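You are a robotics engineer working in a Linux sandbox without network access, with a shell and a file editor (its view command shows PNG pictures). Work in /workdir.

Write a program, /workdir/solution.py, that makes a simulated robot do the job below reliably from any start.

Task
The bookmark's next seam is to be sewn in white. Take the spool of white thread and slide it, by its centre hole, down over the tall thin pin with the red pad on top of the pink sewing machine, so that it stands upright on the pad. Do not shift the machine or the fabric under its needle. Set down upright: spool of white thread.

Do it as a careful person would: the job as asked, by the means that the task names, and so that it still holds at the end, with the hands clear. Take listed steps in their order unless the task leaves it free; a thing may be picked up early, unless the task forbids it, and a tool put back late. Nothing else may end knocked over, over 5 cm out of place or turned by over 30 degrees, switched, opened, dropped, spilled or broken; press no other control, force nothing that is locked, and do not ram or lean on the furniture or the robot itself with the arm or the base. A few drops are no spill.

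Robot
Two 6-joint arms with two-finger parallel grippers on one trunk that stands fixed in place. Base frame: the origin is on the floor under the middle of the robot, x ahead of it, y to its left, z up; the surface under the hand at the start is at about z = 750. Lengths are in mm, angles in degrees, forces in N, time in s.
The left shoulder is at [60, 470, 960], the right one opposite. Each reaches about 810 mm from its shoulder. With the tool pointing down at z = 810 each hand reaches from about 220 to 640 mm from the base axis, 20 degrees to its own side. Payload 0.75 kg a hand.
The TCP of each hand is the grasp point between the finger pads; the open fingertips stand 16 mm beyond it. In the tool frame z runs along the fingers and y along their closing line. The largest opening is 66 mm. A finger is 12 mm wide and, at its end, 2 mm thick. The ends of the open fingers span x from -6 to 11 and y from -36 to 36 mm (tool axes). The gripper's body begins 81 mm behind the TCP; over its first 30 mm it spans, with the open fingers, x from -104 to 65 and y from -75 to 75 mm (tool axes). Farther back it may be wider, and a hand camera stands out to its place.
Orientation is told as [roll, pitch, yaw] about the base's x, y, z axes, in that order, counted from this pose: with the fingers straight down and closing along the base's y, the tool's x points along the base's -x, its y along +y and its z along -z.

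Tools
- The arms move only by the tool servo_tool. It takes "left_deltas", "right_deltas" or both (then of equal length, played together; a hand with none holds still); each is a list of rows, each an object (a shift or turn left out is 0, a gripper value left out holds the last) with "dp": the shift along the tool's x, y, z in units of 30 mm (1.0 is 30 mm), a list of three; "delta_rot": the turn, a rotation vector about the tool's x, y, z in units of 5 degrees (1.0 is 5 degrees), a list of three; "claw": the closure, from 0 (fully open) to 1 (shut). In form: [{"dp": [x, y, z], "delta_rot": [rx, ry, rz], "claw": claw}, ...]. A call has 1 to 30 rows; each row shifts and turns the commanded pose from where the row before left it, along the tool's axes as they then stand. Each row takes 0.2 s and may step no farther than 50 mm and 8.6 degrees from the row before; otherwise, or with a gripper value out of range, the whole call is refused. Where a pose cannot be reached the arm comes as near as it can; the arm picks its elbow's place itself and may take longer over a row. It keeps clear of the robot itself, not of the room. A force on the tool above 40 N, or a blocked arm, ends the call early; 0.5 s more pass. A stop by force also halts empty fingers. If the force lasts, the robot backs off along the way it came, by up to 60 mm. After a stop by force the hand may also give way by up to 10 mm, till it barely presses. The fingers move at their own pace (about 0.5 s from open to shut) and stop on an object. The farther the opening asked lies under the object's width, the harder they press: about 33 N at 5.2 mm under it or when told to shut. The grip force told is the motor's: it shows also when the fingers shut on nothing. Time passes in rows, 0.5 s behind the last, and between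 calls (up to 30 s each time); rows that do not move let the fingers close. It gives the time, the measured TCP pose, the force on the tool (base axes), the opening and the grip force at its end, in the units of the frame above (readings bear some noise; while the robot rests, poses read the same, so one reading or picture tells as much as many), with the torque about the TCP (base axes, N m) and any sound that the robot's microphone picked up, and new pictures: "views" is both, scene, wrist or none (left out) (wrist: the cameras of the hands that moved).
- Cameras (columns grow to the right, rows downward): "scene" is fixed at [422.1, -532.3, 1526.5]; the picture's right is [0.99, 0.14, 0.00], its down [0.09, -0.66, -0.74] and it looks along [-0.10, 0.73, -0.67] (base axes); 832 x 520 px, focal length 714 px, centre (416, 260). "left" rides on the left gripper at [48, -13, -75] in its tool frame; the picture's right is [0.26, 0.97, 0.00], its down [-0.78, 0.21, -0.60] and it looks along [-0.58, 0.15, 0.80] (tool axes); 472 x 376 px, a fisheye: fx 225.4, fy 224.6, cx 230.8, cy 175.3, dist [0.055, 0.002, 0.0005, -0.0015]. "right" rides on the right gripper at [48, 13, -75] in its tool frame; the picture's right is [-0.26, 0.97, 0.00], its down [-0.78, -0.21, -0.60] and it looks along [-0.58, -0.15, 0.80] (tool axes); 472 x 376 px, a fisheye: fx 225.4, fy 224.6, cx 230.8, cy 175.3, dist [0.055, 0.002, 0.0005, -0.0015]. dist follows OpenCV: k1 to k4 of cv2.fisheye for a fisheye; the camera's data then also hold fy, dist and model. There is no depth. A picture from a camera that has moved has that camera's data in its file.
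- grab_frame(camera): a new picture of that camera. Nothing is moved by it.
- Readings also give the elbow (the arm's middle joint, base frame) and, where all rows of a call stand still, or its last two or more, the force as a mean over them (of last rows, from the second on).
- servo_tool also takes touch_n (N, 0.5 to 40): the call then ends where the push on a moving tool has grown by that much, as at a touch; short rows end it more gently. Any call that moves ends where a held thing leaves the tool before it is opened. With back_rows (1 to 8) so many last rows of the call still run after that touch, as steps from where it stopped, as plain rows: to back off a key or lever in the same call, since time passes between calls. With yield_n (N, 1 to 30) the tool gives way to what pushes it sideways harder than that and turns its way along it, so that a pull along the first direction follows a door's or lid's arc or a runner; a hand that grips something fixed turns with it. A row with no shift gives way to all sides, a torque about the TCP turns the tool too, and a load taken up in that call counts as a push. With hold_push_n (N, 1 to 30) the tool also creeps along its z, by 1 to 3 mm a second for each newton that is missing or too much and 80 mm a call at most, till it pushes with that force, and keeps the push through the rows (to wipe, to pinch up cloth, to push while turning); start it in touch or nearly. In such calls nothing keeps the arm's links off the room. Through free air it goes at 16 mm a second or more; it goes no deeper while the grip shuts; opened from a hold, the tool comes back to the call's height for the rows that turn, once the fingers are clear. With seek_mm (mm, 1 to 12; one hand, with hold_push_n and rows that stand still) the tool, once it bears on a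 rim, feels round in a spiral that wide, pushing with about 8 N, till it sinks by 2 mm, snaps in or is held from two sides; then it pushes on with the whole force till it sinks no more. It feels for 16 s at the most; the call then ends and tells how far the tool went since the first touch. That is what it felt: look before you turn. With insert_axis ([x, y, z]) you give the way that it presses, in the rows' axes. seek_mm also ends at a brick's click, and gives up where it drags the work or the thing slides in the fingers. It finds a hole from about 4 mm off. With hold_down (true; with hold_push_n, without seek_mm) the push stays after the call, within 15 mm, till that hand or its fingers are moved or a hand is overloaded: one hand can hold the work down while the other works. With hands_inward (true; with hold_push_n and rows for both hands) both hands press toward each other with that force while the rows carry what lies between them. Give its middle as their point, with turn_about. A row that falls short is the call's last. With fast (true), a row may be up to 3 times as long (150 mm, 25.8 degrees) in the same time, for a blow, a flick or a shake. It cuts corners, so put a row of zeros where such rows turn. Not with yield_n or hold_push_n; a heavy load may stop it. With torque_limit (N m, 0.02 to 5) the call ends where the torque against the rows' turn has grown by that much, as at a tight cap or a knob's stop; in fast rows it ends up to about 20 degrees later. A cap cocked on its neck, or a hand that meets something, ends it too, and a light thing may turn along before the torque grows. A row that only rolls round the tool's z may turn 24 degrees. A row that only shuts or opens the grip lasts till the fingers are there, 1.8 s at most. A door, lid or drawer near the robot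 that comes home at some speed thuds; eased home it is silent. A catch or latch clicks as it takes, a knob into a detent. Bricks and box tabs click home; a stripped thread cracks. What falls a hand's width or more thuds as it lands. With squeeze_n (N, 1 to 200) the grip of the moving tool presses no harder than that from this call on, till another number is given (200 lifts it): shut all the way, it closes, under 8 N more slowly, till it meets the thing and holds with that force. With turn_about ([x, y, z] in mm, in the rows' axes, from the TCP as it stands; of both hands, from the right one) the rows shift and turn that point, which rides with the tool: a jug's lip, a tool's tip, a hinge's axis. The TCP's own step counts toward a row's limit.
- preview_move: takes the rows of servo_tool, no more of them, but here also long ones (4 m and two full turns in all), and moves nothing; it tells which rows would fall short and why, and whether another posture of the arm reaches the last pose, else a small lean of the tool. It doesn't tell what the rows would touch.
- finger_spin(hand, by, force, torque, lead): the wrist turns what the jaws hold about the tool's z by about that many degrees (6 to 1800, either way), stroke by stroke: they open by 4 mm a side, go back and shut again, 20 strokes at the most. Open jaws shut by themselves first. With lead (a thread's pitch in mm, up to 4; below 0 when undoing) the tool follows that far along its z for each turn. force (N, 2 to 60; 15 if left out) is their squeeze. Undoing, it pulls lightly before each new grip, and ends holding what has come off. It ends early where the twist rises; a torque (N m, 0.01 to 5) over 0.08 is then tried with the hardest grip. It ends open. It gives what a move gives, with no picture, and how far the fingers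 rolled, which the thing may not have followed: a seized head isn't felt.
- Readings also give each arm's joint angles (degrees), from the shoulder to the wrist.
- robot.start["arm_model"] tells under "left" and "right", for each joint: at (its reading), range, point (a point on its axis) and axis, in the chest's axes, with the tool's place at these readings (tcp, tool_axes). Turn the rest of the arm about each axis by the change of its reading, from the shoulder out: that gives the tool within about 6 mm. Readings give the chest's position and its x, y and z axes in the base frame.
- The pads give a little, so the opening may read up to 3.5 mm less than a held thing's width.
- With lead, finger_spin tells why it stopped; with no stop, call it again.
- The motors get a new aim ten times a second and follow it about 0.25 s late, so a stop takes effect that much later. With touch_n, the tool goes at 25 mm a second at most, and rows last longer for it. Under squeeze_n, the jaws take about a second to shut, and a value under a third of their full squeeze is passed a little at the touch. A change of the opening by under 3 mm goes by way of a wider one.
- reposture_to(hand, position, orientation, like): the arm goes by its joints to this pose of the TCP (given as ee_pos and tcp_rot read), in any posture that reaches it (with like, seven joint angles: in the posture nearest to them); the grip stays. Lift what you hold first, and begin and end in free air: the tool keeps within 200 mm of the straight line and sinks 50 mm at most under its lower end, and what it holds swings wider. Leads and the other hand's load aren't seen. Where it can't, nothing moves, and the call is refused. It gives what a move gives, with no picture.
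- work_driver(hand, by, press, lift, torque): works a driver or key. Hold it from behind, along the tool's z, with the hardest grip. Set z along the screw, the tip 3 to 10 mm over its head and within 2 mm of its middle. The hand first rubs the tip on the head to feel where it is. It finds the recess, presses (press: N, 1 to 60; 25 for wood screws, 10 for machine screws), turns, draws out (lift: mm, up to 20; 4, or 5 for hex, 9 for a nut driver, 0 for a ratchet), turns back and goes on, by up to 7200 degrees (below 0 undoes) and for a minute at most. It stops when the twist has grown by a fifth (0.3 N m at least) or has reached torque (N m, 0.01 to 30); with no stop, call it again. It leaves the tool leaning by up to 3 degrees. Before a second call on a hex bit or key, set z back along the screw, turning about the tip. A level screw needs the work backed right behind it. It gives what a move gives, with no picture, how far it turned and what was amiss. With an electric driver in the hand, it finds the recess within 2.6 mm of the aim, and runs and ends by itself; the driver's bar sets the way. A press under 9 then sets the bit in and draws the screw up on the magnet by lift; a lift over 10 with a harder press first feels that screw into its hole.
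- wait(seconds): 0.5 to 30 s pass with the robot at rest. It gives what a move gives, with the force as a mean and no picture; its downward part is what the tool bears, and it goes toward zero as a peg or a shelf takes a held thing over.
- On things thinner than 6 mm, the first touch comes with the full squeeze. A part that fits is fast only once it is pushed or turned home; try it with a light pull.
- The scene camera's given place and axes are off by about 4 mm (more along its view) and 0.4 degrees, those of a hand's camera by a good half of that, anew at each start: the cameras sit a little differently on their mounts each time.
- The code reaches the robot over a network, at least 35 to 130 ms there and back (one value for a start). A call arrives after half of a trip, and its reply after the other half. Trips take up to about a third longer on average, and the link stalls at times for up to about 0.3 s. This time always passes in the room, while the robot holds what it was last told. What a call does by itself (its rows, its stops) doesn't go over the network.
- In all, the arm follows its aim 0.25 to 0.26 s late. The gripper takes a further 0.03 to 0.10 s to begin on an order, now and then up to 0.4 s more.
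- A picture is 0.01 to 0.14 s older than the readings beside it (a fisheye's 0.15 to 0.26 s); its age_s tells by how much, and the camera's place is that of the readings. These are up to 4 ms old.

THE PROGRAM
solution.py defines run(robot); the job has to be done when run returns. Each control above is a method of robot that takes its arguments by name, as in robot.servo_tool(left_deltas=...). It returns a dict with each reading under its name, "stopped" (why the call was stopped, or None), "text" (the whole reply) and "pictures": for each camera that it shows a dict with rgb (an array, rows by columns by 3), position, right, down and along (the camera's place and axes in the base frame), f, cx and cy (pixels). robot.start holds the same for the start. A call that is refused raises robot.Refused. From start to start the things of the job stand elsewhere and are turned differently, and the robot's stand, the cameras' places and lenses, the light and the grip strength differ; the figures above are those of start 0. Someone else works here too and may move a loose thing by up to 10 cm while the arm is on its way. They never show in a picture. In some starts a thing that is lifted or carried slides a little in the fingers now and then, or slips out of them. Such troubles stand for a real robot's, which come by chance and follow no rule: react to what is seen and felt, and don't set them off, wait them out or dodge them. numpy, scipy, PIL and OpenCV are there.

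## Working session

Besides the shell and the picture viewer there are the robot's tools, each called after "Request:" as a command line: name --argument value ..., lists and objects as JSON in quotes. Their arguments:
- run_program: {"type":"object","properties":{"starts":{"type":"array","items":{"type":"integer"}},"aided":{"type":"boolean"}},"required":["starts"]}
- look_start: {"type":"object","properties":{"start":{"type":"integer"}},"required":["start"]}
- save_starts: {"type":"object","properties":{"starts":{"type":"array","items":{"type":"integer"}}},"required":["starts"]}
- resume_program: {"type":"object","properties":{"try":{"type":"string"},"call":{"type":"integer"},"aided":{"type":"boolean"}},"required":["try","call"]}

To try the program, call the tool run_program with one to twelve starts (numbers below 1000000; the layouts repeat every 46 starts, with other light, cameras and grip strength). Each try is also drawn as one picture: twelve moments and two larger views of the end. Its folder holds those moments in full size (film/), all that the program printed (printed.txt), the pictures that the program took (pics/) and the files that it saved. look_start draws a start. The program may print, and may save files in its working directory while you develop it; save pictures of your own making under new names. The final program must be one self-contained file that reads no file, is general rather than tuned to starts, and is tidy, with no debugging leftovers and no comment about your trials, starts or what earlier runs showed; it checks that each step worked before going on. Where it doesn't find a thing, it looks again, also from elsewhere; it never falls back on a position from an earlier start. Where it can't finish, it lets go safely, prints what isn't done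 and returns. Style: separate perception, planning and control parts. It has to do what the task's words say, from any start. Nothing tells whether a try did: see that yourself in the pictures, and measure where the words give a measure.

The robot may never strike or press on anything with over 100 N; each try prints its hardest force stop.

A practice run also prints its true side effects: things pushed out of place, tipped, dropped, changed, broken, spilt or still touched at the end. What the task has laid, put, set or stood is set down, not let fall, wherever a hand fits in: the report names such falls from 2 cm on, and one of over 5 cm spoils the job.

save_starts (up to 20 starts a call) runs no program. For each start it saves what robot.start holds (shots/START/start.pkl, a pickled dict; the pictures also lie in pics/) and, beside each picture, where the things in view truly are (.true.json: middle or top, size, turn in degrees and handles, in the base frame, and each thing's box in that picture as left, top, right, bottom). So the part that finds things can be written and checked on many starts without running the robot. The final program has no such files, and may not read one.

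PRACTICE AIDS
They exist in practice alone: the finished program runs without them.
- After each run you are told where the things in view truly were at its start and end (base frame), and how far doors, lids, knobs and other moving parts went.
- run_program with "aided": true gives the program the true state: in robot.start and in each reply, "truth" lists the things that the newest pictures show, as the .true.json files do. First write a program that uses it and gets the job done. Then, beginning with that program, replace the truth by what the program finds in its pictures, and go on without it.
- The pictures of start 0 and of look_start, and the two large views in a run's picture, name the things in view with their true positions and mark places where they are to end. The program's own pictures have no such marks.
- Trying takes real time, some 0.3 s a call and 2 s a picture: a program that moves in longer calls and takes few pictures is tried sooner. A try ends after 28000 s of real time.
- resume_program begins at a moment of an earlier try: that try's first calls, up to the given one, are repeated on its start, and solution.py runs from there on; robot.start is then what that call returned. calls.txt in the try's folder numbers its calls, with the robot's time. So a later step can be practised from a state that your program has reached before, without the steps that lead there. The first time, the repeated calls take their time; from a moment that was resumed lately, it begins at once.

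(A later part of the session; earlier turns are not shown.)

```bash
cd /workdir; sed -n 1,620p solution.py
```

```text
"""Slide the spool of white thread down over the sewing machine's spool pin.

Lengths are in mm, angles in degrees, all in the robot's base frame.
"""
from contextlib import suppress
from dataclasses import dataclass, field, replace
from itertools import product, starmap

import cv2
import numpy as np
from scipy.spatial.transform import Rotation

UP = np.array([0.0, 0.0, 1.0])
TABLE_Z = 750.0

# Sizes of the things.
SPOOL_HEIGHT, FLANGE_RADIUS, THREAD_RADIUS, HOLE_RADIUS = 42.0, 13.0, 12.25, 2.9
FLANGE_THICKNESS, GROOVE_HEIGHT = 2.0, 2.35
PIN_LENGTH, PIN_RADIUS = 40.0, 2.2
PAD_RADIUS, PAD_THICKNESS, PAD_ABOVE_TABLE = 8.85, 1.0, 219.0


def unit(v):
    return v / np.linalg.norm(v, axis=-1, keepdims=True)


def turn(axis, degrees):
    """Rotation matrix about the axis 'x', 'y' or 'z'."""
    c, s = np.cos(np.radians(degrees)), np.sin(np.radians(degrees))
    i, j = {"x": (1, 2), "y": (2, 0), "z": (0, 1)}[axis]
    m = np.eye(3)
    m[i, i], m[i, j], m[j, i], m[j, j] = c, -s, s, c
    return m


def swing(a, b):
    """The least rotation that takes the unit vector a to b."""
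    axis = np.cross(a, b)
    size = np.linalg.norm(axis)
    return Rotation.from_rotvec(axis / max(size, 1e-12) * np.arctan2(size, a @ b)).as_matrix()


def heading(degrees):
    return np.array([np.cos(np.radians(degrees)), np.sin(np.radians(degrees)), 0.0])


def bearing(v):
    return float(np.degrees(np.arctan2(v[1], v[0])))


def wrap(degrees):
    return (degrees + 180.0) % 360.0 - 180.0


# ----------------------------------------------------------------------------
# Perception: cameras, and the fit of a round thing's outline to a picture
# ----------------------------------------------------------------------------

class View:
    """One picture with its camera's geometry."""

    def __init__(self, picture):
        self.rgb = np.asarray(picture["rgb"], np.float32)
        self.eye = np.array(picture["position"], float)
        u, _, vt = np.linalg.svd(np.array([picture[k] for k in ("right", "down", "along")], float))
        self.axes = u @ vt
        self.focal = np.array([picture["f"], picture.get("fy", picture["f"])], float)
        self.centre = np.array([picture["cx"], picture["cy"]], float)
        self.dist = np.array(picture["dist"], float) if picture.get("model") == "fisheye" else None
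        mix = np.array([[0.3, 0.55, 0.15], [0.7, -0.7, 0.0], [-0.35, -0.35, 0.7]], np.float32)
        self.planes = self.rgb @ mix.T          # brightness, red-green, blue-yellow
        self._blurred = {}

    def _stretch(self, angle):
        return np.polyval(np.r_[self.dist[::-1], 1.0], angle * angle)

    def project(self, points):
        local = (np.asarray(points, float) - self.eye) @ self.axes.T
        if self.dist is None:
            scale = 1.0 / np.maximum(local[..., 2], 1e-6)
        else:
            radius = np.hypot(local[..., 0], local[..., 1]) + 1e-9
            angle = np.arctan2(radius, local[..., 2])
            scale = angle * self._stretch(np.minimum(angle, 1.6)) / radius
        return self.centre + self.focal * local[..., :2] * scale[..., None]

    def rays(self, pixels):
        xy = (np.asarray(pixels, float) - self.centre) / self.focal
        if self.dist is None:
            return unit(np.concatenate([xy, np.ones_like(xy[..., :1])], -1)) @ self.axes
        angle = radius = np.linalg.norm(xy, axis=-1, keepdims=True) + 1e-9
        for _ in range(10):
            angle = radius / self._stretch(angle)
        return np.concatenate([xy / radius * np.sin(angle), np.cos(angle)], -1) @ self.axes

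    def at_height(self, pixels, z):
        """Where the pixels' rays meet the level z (far away if they don't)."""
        rays = self.rays(pixels)
        return self.eye + rays * ((z - self.eye[2]) / np.minimum(rays[..., 2:], -1e-3))

    def pixels_per_mm(self, point):
        return self.focal[0] / np.linalg.norm(point - self.eye)

    def shows(self, pixels, margin=2.0):
        size = np.array(self.rgb.shape[1::-1])
        return np.all((pixels >= margin) & (pixels <= size - 1 - margin), axis=-1)

    def sample(self, pixels, blur=0.6):
        """Brightness and colour at the pixels, as (..., 3)."""
        if blur not in self._blurred:
            self._blurred[blur] = cv2.GaussianBlur(self.planes, (0, 0), blur)
        grid = np.asarray(pixels, np.float32).reshape(len(pixels), -1, 2)
        values = cv2.remap(self._blurred[blur], grid, None, cv2.INTER_LINEAR,
                           borderMode=cv2.BORDER_REPLICATE)
        return values.reshape(pixels.shape[:-1] + (3,))


@dataclass
class Rod:
    """Pose of a round thing: the middle of its foot and its axis.

    A change of it is 5 numbers: a shift and the axis's lean (radians) two ways.
    """
    foot: np.ndarray
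    axis: np.ndarray = field(default_factory=UP.copy)
    cov: np.ndarray = None
    quality: float = 0.0

    def at(self, height):
        return self.foot + height * self.axis

    def across(self):
        return swing(UP, self.axis)[:, :2]

    def changed(self, delta):
        return Rod(self.foot + delta[:3], unit(self.axis + self.across() @ delta[3:]))

    def change_to(self, other):
        return np.r_[other.foot - self.foot, other.axis @ self.across()]

    def placed(self, position, rotation):
        """This pose, given in a tool's frame, in the base frame."""
        return Rod(position + rotation @ self.foot, rotation @ self.axis, quality=self.quality)

    def within(self, position, rotation):
        """The inverse of placed."""
        return self.placed(-rotation.T @ position, rotation.T)

    def lies(self):
        return abs(self.axis[2]) < 0.5


def spread(shift, lean, along=None, extra=0.0):
    """Covariance of a Rod, with an extra doubt along one direction."""
    cov = np.diag(np.r_[np.broadcast_to(shift, 3), np.radians([lean, lean])] ** 2)
    if along is not None:
        cov[:3, :3] += extra ** 2 * np.outer(unit(along), unit(along))
    return cov


EDGE, DARK_INSIDE, RED_INSIDE, DARK_LINE = range(4)


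class Outline:
    """Short pieces of the contours that a round thing shows to an eye."""
    POINTS = 5

    def __init__(self, rod, eye):
        self.rod = rod
        self.eye_height = (eye - rod.foot) @ rod.axis
        toward = eye - rod.at(self.eye_height)
        self.eye_distance = np.linalg.norm(toward)
        self.front = unit(toward)
        self.side = np.cross(rod.axis, self.front)
        self.pieces = []

    def _limb_angle(self, radius):
        return np.arccos(min(radius / self.eye_distance, 1.0))

    def _add(self, heights, radius, angles, kind, weight):
        heights, angles = np.broadcast_arrays(heights, angles)
        outward = np.outer(np.cos(angles), self.front) + np.outer(np.sin(angles), self.side)
        points = self.rod.foot + np.outer(heights, self.rod.axis) + radius * outward
        for chunk, out in zip(points.reshape(-1, self.POINTS, 3), outward.reshape(-1, self.POINTS, 3)):
            self.pieces.append((chunk, out, kind, weight))

    def _steps(self, first, last, count):
        n = count * self.POINTS
        return first + (last - first) * (np.arange(n) + 0.5) / n

    def limbs(self, low, high, radius, count, weight=1.0):
        for sign in (-1, 1):
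            self._add(self._steps(low, high, count), radius, sign * self._limb_angle(radius), EDGE, weight)

    def near_arc(self, height, radius, count, kind=EDGE, weight=1.0):
        limit = self._limb_angle(radius) * 0.9
        self._add(height, radius, self._steps(-limit, limit, count), kind, weight)

    def far_arc(self, height, radius, count, kind=EDGE, weight=1.0):
        limit = (np.pi - self._limb_angle(radius)) * 0.9
        self._add(height, radius, np.pi + self._steps(-limit, limit, count), kind, weight)

    def ring(self, height, radius, count, kind, weight=1.0):
        self._add(height, radius, self._steps(-np.pi, np.pi, count), kind, weight)

    def slope_to(self, height):
        """Sine of the angle at which the eye looks down on that level."""
        rise = self.eye_height - height
        return rise / np.hypot(rise, self.eye_distance)


def spool_outline(rod, view):
    o = Outline(rod, view.eye)
    scale = view.pixels_per_mm(rod.foot)
    o.limbs(3.5, SPOOL_HEIGHT - 3.5, THREAD_RADIUS, 6)
    for end, inward in ((0.0, 1), (SPOOL_HEIGHT, -1)):
        facing = -inward * o.slope_to(end)
        if facing < 0.02 or facing > 0.12:
            o.near_arc(end, FLANGE_RADIUS, 6, weight=0.7)
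        if facing >= 0.02:
            o.far_arc(end, FLANGE_RADIUS, 6, weight=0.7)
        if facing > 0.2:
            o.ring(end, HOLE_RADIUS, 6, DARK_INSIDE)
        if scale > 1.2 and facing < 0.2:
            o.near_arc(end + inward * GROOVE_HEIGHT, THREAD_RADIUS, 6, DARK_LINE, 0.7)
        if scale > 1.2:
            o.limbs(end + inward * 0.3, end + inward * (FLANGE_THICKNESS - 0.3), FLANGE_RADIUS, 1, 0.5)
    return o


def pin_outline(rod, view):
    o = Outline(rod, view.eye)
    o.limbs(3.0, PIN_LENGTH, PIN_RADIUS, 8)
    o.far_arc(0.0, PAD_RADIUS, 7, RED_INSIDE)
    o.near_arc(-PAD_THICKNESS, PAD_RADIUS, 7, RED_INSIDE)
    o.near_arc(PIN_LENGTH, PIN_RADIUS, 2)
    if o.slope_to(PIN_LENGTH) > 0.15:
        o.far_arc(PIN_LENGTH, PIN_RADIUS, 2)
    return o


class Contours:
    """An outline as it lies in a picture, and how it moves there with the pose."""

    def __init__(self, view, outline, hidden=None):
        points, outward, kind, weight = (np.array(x) for x in zip(*outline.pieces))
        pixels = view.project(points)
        keep = view.shows(pixels).all(1)
        if hidden is not None:
            keep &= ~hidden(points).any(1)
        self.full_weight = weight.sum()
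        points, outward, self.pixels = points[keep], outward[keep], pixels[keep]
        self.view, self.kind, self.weight = view, kind[keep], weight[keep]
        tangent = unit(np.gradient(self.pixels, axis=1) + 1e-9)
        normal = tangent[..., ::-1] * [1, -1]
        out = view.project(points + 0.1 * outward) - self.pixels
        self.normal = normal * np.where((normal * out).sum((1, 2)) < 0, -1, 1)[:, None, None]
        rod = outline.rod
        turns = np.cross(rod.axis, rod.across().T)
        moves = [np.broadcast_to(e, points.shape) for e in np.eye(3)]
        moves += [np.cross(t, points - rod.foot) for t in turns]
        self.motion = np.stack([(view.project(points + 0.01 * m) - self.pixels) / 0.01 for m in moves], -1)
        self.slope = np.einsum("spk,spkd->sd", self.normal, self.motion) / Outline.POINTS

    def response(self, inner, middle, outer):
        """How strongly each piece shows, from the colours across it (..., pieces, 3)."""
        step = outer - inner
        line = np.minimum(inner[..., 0], outer[..., 0]) - middle[..., 0]
        choices = [np.linalg.norm(step, axis=-1), step[..., 0],
                   0.5 * (step[..., 0] - step[..., 1]), 2.0 * line]
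        return np.maximum(np.choose(self.kind, choices), 0.0)

    def rough_scores(self, deltas, blur):
        pixels = self.pixels[:, ::2] + np.einsum("spkd,md->mspk", self.motion[:, ::2], deltas)
        reach = (0.6 + blur) * self.normal[:, ::2]
        r = self.response(*(self.view.sample(pixels + k * reach, blur).mean(2) for k in (-1, 0, 1)))
        return (r / (r + 14.0)) @ self.weight

    def peaks(self, reach):
        """Offsets and strengths (offsets, pieces) of the edges found across the pieces."""
        offsets = np.arange(-reach - 1.5, reach + 1.6, 0.5)
        profile = self.view.sample(self.pixels + offsets[:, None, None, None] * self.normal).mean(2)
        r = self.response(profile[:-4], profile[2:-2], profile[4:])
        before, here, after = r[:-2], r[1:-1], r[2:]
        is_peak = (here > before) & (here >= after)
        shift = 0.25 * (after - before) / np.maximum(2 * here - before - after, 1e-6)
        strength = np.where(is_peak, here ** 2 / (here ** 2 + 30.0) * (0.6 + 0.4 * here / (here + 25.0)), 0.0)
        return offsets[3:-3, None] + np.where(is_peak, shift, 0.0), strength


EDGE_NOISE = 0.4        # pixels, of one piece of contour


def refine(view, outline_of, start, prior, hidden):
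    """Draw a pose onto the nearest edges; gives the Rod and its score."""
    information = np.linalg.inv(prior.cov)
    rod = start
    for reach, widths in ((4.0, (1.6, 1.2, 0.9)), (2.5, (0.9, 0.7, 0.6)), (2.0, (0.6, 0.55, 0.55))):
        c = Contours(view, outline_of(rod, view), hidden)
        if len(c.weight) < 6:
            return Rod(prior.foot, prior.axis, prior.cov), -np.inf
        offsets, strength = c.peaks(reach)
        to_prior, delta = rod.change_to(prior), np.zeros(5)
        for width in widths:
            match = strength * np.exp(-0.5 * ((offsets - c.slope @ delta) / width) ** 2)
            share = match / (match.sum(0) + 0.15) * strength * c.weight / EDGE_NOISE ** 2
            total = information + (c.slope.T * share.sum(0)) @ c.slope
            delta = np.linalg.solve(total, information @ to_prior + c.slope.T @ (share * offsets).sum(0))
        rod = rod.changed(delta)
    support = match.max(0) @ c.weight
    rod.cov, rod.quality = np.linalg.inv(total), support / c.weight.sum()
    off = rod.change_to(prior)
    return rod, support - 0.12 * off @ information @ off


def fit(view, outline_of, prior, hidden=None, samples=1500):
    """The pose near the prior at which the outline lies best on the picture's edges."""
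    rng = np.random.default_rng(0)
    c = Contours(view, outline_of(prior, view), hidden)
    starts = [np.zeros(5)]
    if samples and len(c.weight) >= 6:
        root = np.linalg.cholesky(prior.cov)
        stir = (root.T @ c.slope.T @ c.slope @ root) / len(c.weight)
        cloud = 1.2 * rng.standard_normal((samples, 5))
        for blur, jitter in ((1.6, 2.0), (1.6, 1.2), (1.0, 0.8), (1.0, 0.5), (0.6, 0.0)):
            score = c.rough_scores(cloud @ root.T, blur) - 0.08 * (cloud ** 2).sum(1)
            best = []
            for i in np.argsort(-score)[:samples // 4]:
                gap = (cloud[best] - cloud[i]) @ root.T @ c.slope.T
                if len(best) < 20 and np.all(gap.std(1) + np.abs(gap).mean(1) > 1.5):
                    best.append(i)
            cloud = cloud[best]
            if jitter:
                kernel = np.linalg.cholesky(np.linalg.inv(stir / jitter ** 2 * 3 + 4 * np.eye(5)))
                noise = rng.standard_normal((len(cloud), 24, 5)) @ kernel.T
                noise[:, 0] = 0
                cloud = (cloud[:, None] + noise).reshape(-1, 5)
        starts += list(cloud[:6] @ root.T)
    results = [refine(view, outline_of, prior.changed(d), prior, hidden) for d in starts]
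    return max(results, key=lambda result: result[1])[0]


# ----------------------------------------------------------------------------
# Perception: finding the pin, the machine and the spool
# ----------------------------------------------------------------------------

WORK_MIDDLE = np.array([380.0, 0.0, TABLE_Z + 100.0])

# The machine's bed, pillar and arm, from the pad: levels of (height, lengthwise span, span back to front).
MACHINE_BLOCKS = (((-219, (-92, 130), (-46, 62)), (-170, (-92, 130), (-42, 56))),
                  ((-170, (-92, -25), (-42, 56)), (-20, (-75, -25), (-22, 34))),
                  ((-80, (-75, 100), (-28, 44)), (-8, (-60, 90), (-18, 30))))
MACHINE_BOBBIN = np.array([-9.0, 47.0, -42.0])


def in_work_area(points):
    x, y = points[..., 0], points[..., 1]
    return (x > 120) & (np.hypot(x - 60, np.abs(y) - 470) < 830) & (np.abs(y) < 700)


def local_maxima(image, sigma, least):
    """Pixels (column, row) of the blobs in a one-plane image, strongest first."""
    smooth = cv2.GaussianBlur(image, (0, 0), sigma)
    rows, columns = np.nonzero((smooth >= cv2.dilate(smooth, np.ones((5, 5)))) & (smooth > least))
    return np.c_[columns, rows][np.argsort(-smooth[rows, columns])].astype(float)


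def circle(radii, count=12):
    return np.concatenate([r * np.array([heading(a) for a in np.arange(count) * 360 / count]) for r in radii])


def disc(radius):
    return cv2.getStructuringElement(cv2.MORPH_ELLIPSE, (2 * radius + 1, 2 * radius + 1))


def tint(planes):
    return planes[..., 1:] / (planes[..., :1] + 1.0)


def redness(planes):
    return (planes[..., 1] - 0.6 * np.maximum(-planes[..., 2] - 0.5 * planes[..., 1], 0)) / (planes[..., 0] + 15)


def near_pixel(view, pixels, point, slack):
    """Which pixels may show a point, given the doubt (mm) about it and about the camera's aim."""
    aim = 0.3 if view.dist is not None else 0.02
    reach = aim * view.focal[0] + slack * view.pixels_per_mm(point)
    return np.linalg.norm(pixels - view.project(point), axis=-1) < reach


def find_pin(view, expected=None, hidden=None):
    """The thin pin on its red pad, anywhere or near where it is expected."""
    scale = view.pixels_per_mm(WORK_MIDDLE + 120 * UP if expected is None else expected)
    red = np.clip(redness(view.planes), 0, 0.6)
    pixels = local_maxima(red - cv2.GaussianBlur(red, (0, 0), 12 * scale), 3.2 * scale, 0.04)
    if expected is None:
        feet = view.at_height(pixels, TABLE_Z + PAD_ABOVE_TABLE)
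        feet = feet[in_work_area(feet)]
    else:
        pixels = pixels[near_pixel(view, pixels, expected, 18.0)]
        feet = view.eye + view.rays(pixels) * np.linalg.norm(expected - view.eye)
    fixed = view.dist is None
    best = None
    for foot in feet[:10]:
        prior = Rod(foot, cov=spread(2.5, 0.4 if fixed else 3.5, foot - view.eye, 4.0 if fixed else 10.0))
        pin = fit(view, pin_outline, prior, hidden, samples=600)
        pad = view.project(pin.foot + circle([6.0]))
        if not view.shows(pad, 0).any():
            continue
        contrast = np.median(redness(view.sample(pad[view.shows(pad, 0)])))
        around = view.sample(view.project(pin.foot - 4 * UP + circle([15.0])))
        pale = np.mean((redness(around) < 0.6 * contrast) & (around[:, 0] > 70))
        pin.quality *= min(contrast / 0.25, 1.0) * (0.4 + 0.6 * pale)
        if pin.quality > (0.22 if best is None else best.quality):
            best = pin
    return best


def machine_heading(view, pin):
    """The direction from the pin to the machine's needle end, by its pink silhouette and its red bobbin.

    Only headings are tried at which the machine's front is toward the robot.
    """
    planes = cv2.GaussianBlur(view.planes, (0, 0), 1.5)
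    telling = (planes[..., 0] > 70) & (planes[..., 0] < 248)        # neither dark nor washed out
    rosy = (planes[..., 1] + 0.5 * planes[..., 2]) / (planes[..., 0] + 15)
    pink = np.clip((rosy - np.median(rosy[telling & (planes[..., 0] > 120)]) - 0.008) / 0.015, 0, 1)
    votes = np.where(telling, pink - 0.3, 0.0)
    blocks = [np.array([(a, b, z) for z, lengths, widths in levels for a in lengths for b in widths], float)
              for levels in MACHINE_BLOCKS]
    scale = view.pixels_per_mm(pin.foot)

    def score(angle):
        mask = np.zeros(votes.shape, np.uint8)
        for corners in blocks:
            pixels = view.project(pin.foot + corners @ turn("z", angle).T)
            cv2.fillConvexPoly(mask, cv2.convexHull(pixels.round().astype(np.int32)), 1)
        bobbin = view.project(pin.foot + turn("z", angle) @ MACHINE_BOBBIN + circle([3.0], 6))
        off_pad = np.linalg.norm(bobbin - view.project(pin.foot), axis=1) > 15.0 * scale
        red = np.mean(np.clip(redness(view.sample(bobbin, 2.0)), 0.0, 0.5) * off_pad)
        return votes[mask > 0].sum() / (180.0 * scale) ** 2 + 0.15 * red

    return float(max(bearing(pin.foot) + np.arange(15.0, 166.0, 3.0), key=score))


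def surroundings(view, middles):
    """Brightness and colour in a ring around a spool at each of these points."""
    scale = view.focal[0] / np.linalg.norm(middles - view.eye, axis=-1)
    return view.sample(view.project(middles)[:, None] + circle([32.0, 40.0], 24)[:, :2] * scale[:, None, None], 1.0)


def unlikeness(view, spool):
    """How far the colours inside this outline are from those of a plain spool of white thread."""
    o = Outline(spool, view.eye)
    side = np.array([[spool.at(h) + THREAD_RADIUS * unit(o.front + k * o.side) for h in np.arange(7.0, 36.0, 3.5)]
                     for k in (-0.7, 0.0, 0.7)])
    thread = view.sample(view.project(side), 0.8)
    colour = tint(thread).reshape(-1, 2)
    if thread[..., 0].mean() < 65.0 or np.linalg.norm(colour.mean(0)) > 0.28:
        return np.inf
    if spool.lies():
        table = np.median(tint(surroundings(view, spool.at(SPOOL_HEIGHT / 2)[None])[0]), 0)
        uneven = (thread[..., 0].std(1) / thread[..., 0].mean(1)).max()
        foreign = max(np.linalg.norm(colour - table, axis=1).mean() - 0.04, 0.0)
        return 1.5 * (uneven + foreign + np.linalg.norm(colour.std(0)))
    end = view.sample(view.project(spool.at(SPOOL_HEIGHT) + circle([8.0])), 0.8)
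    return 1.5 * np.linalg.norm(np.r_[colour, tint(end)].std(0))


def unlikely_place(view, middles):
    """How much it tells against a spool at these points that they are remote or amid other things."""
    ring = surroundings(view, middles)
    look = np.concatenate([np.log(ring[..., :1] + 1.0) / 0.3, tint(ring) / 0.08], -1)
    crowded = (np.linalg.norm(look - np.median(look, 1, keepdims=True), axis=-1) > 1.0).mean(1)
    remote = np.clip(np.linalg.norm((middles - WORK_MIDDLE)[:, :2], axis=1) / 250.0 - 1.2, 0.0, 1.0)
    return 0.4 * crowded + 0.25 * remote


def may_be_spool(view, middles, expected):
    """Which points are near the expected one or, with none expected, in reach and in clear sight."""
    pixels = view.project(middles)
    if expected is not None:
        return near_pixel(view, pixels, expected, 25.0)
    near = np.linalg.norm(middles - view.eye, axis=-1) < view.focal[0] / 0.45
    return in_work_area(middles) & near & view.shows(pixels, 6.0)


def standing_guesses(view, expected):
    """Poses of a standing spool under each dark hole in a pale end."""
    scale = view.pixels_per_mm(WORK_MIDDLE - 60 * UP if expected is None else expected)
    bright = np.log(cv2.GaussianBlur(view.planes[..., 0], (0, 0), 0.6) + 10)
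    holes = cv2.morphologyEx(bright, cv2.MORPH_BLACKHAT, disc(int(4.5 * scale + 1.5)))
    tops = view.at_height(local_maxima(holes, max(scale, 0.8), 0.04), TABLE_Z + SPOOL_HEIGHT)
    tops = tops[may_be_spool(view, tops, expected)]
    if not len(tops):
        return
    rings = view.sample(view.project(tops[:, None] + circle([6.0, 9.0])))[..., 0]
    hole = view.sample(view.project(tops[:, None]), 1.0)[:, 0, 0]
    level = rings.mean(1) + 1.0
    likeness = np.minimum((rings.min(1) - hole) / level, 0.4) - 2.0 * rings.std(1) / level - (level < 90.0)
    for i in np.argsort(-likeness)[:6]:
        if likeness[i] > -0.02:
            cov = doubt_on_table(view, tops[i], 1.5)
            yield Rod(tops[i] - SPOOL_HEIGHT * UP, cov=cov, quality=0.5 * likeness[i])


def table_plan(view):
    """A grid of places for the middle of a lying spool, and the picture's log brightness and warmth at them."""
    xs, ys = np.arange(100.0, 850.0, 2.5), np.arange(-700.0, 700.0, 2.5)
    grid = np.stack(np.broadcast_arrays(xs, ys[:, None], TABLE_Z + FLANGE_RADIUS), -1)
    pixels = view.project(grid)
    planes = np.where(view.shows(pixels)[..., None], view.sample(pixels), np.float32([255.0, 0.0, 0.0]))
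    return grid, np.log(planes[..., 0] + 10), tint(planes) @ np.float32([1.0, -1.0])


def lying_guess(view, middle, azimuth, merit):
    guess, sideways = Rod(middle - SPOOL_HEIGHT / 2 * heading(azimuth), heading(azimuth)), heading(azimuth + 90.0)
    turning = np.radians(15.0) * np.r_[-SPOOL_HEIGHT / 2 * sideways, sideways @ guess.across()]
    guess.cov = doubt_on_table(view, middle, [5.0, 5.0, 1.5]) + np.outer(turning, turning)
    guess.quality = merit
    return guess


def lying_guesses(view, hidden, earlier):
    """Poses of a lying spool at patches of the table that are paler than all around, or warmer than earlier."""
    grid, bright, warmth = table_plan(view)
    ground = cv2.morphologyEx(bright, cv2.MORPH_OPEN, disc(9))
    patches, changed = (bright - ground) * (ground > np.log(80.0)), np.zeros_like(bright)
    if view.dist is None:
        _, old_bright, old_warmth = table_plan(earlier)
        lit = np.minimum(bright, old_bright) > np.log(70.0)
        patches = patches + 3.0 * cv2.GaussianBlur((warmth - old_warmth) * lit, (0, 0), 1.5)
        changed = np.minimum(2.0 * cv2.GaussianBlur(np.abs(bright - old_bright) * lit, (0, 0), 7.0), 0.2)
    patches = cv2.morphologyEx(patches, cv2.MORPH_OPEN, disc(2))
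    columns, rows = local_maxima(patches, 3.0, 0.015).astype(int).T
    middles, strength, merit = (plane[rows, columns] for plane in (grid, patches, changed))
    keep = np.nonzero(may_be_spool(view, middles, None) & (~hidden(view.eye, middles) | (merit > 0.1)))[0]
    if not len(keep):
        return
    order = keep[np.argsort(unlikely_place(view, middles[keep]) - (np.minimum(strength, 0.2) + merit)[keep])]
    for i, azimuth in product(order[:5], (0.0, 45.0, 90.0, 135.0)):
        yield lying_guess(view, middles[i], azimuth, merit[i])


def doubt_on_table(view, point, shift):
    """Covariance of a pose that was placed by its height alone; a hand's camera knows its own pose badly."""
    sight = point - view.eye
    if view.dist is None:
        return spread(shift, 0.4, sight, 4.0)
    return spread(shift, 5.0, sight, 0.14 * np.linalg.norm(sight))


def best_spool(view, guesses, expected):
    """(score, spool) of the guess that comes to fit best; the spool is None if none fits well enough."""
    best = (0.43 if view.dist is None or expected is not None else 0.49, None)
    for guess in guesses:
        spool = fit(view, spool_outline, guess, samples=600)
        middle = spool.at(SPOOL_HEIGHT / 2)[None]
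        if abs(middle[0, 2] - guess.at(SPOOL_HEIGHT / 2)[2]) < 42.0 and may_be_spool(view, middle, expected):
            score = spool.quality + guess.quality - unlikeness(view, spool)
            if expected is None:
                score -= unlikely_place(view, middle)[0]
            if score > best[0]:
                best = (score, spool)
    return best


def find_spool(view, hidden, earlier):
    """The white spool, standing or lying anywhere on the table; `earlier` is an older picture of the scene."""
    score, spool = best_spool(view, standing_guesses(view, None), None)
    if score > 0.65:
        return spool
    lying_score, lying = best_spool(view, lying_guesses(view, hidden, earlier), None)
    return lying if lying_score > score else spool


def find_spool_near(view, expected):
    """The white spool near the pose in which it is expected."""
    middle = expected.at(SPOOL_HEIGHT / 2)
    if not expected.lies():
        return best_spool(view, standing_guesses(view, middle), middle)[1]
    places = middle + np.r_[np.zeros((1, 3)), circle([13.0], 6), circle([26.0], 12)]
    return best_spool(view, (lying_guess(view, place, bearing(expected.axis), 0.08) for place in places), middle)[1]


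def spool_on_pad(view, pad):
    """Whether the white spool stands where this camera has the pad."""
    spool = fit(view, spool_outline, Rod(pad, cov=spread(1.5, 2.0, pad - view.eye, 2.0)))
    miss = np.linalg.norm(view.project(spool.foot) - view.project(pad)) / view.pixels_per_mm(pad)
    red = np.median(redness(view.sample(view.project(pad + circle([6.0])))))
    return spool.quality > 0.35 and miss < 6.0 and red < 0.15 and unlikeness(view, spool) < 0.25


def clutter(view, spot):
    """How far the picture around a spot on the table is from bare, pale table top."""
    pixels = view.project(spot + circle([8.0, 16.0, 24.0, 32.0, 40.0], 24))
    if not view.shows(pixels).all():
        return 1.0
    planes = view.sample(pixels, 1.0)
    level = np.median(planes[:, 0])
    return float(np.abs(planes - np.median(planes, 0)).max() / (level + 1.0) + (level < 100.0))


# ----------------------------------------------------------------------------
# Perception: where the held spool is from the pin's tip, from several cameras
# ----------------------------------------------------------------------------

def behind(spool, eye):
    """A test for points that the spool hides from the eye."""
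    def hidden(points):
        along = points[..., None, :] + np.arange(0, 70, 2.0)[:, None] * unit(eye - points)[..., None, :]
        height = (along - spool.foot) @ spool.axis
        radius = np.linalg.norm(along - spool.foot - height[..., None] * spool.axis, axis=-1)
        return ((height > -1.0) & (height < SPOOL_HEIGHT + 1.0) & (radius < FLANGE_RADIUS + 1.0)).any(-1)
    return hidden


def from_tip(pin, spool):
    """The spool's pose with the pin's tip as origin and the pin as the vertical."""
    level = swing(pin.axis, UP)
```

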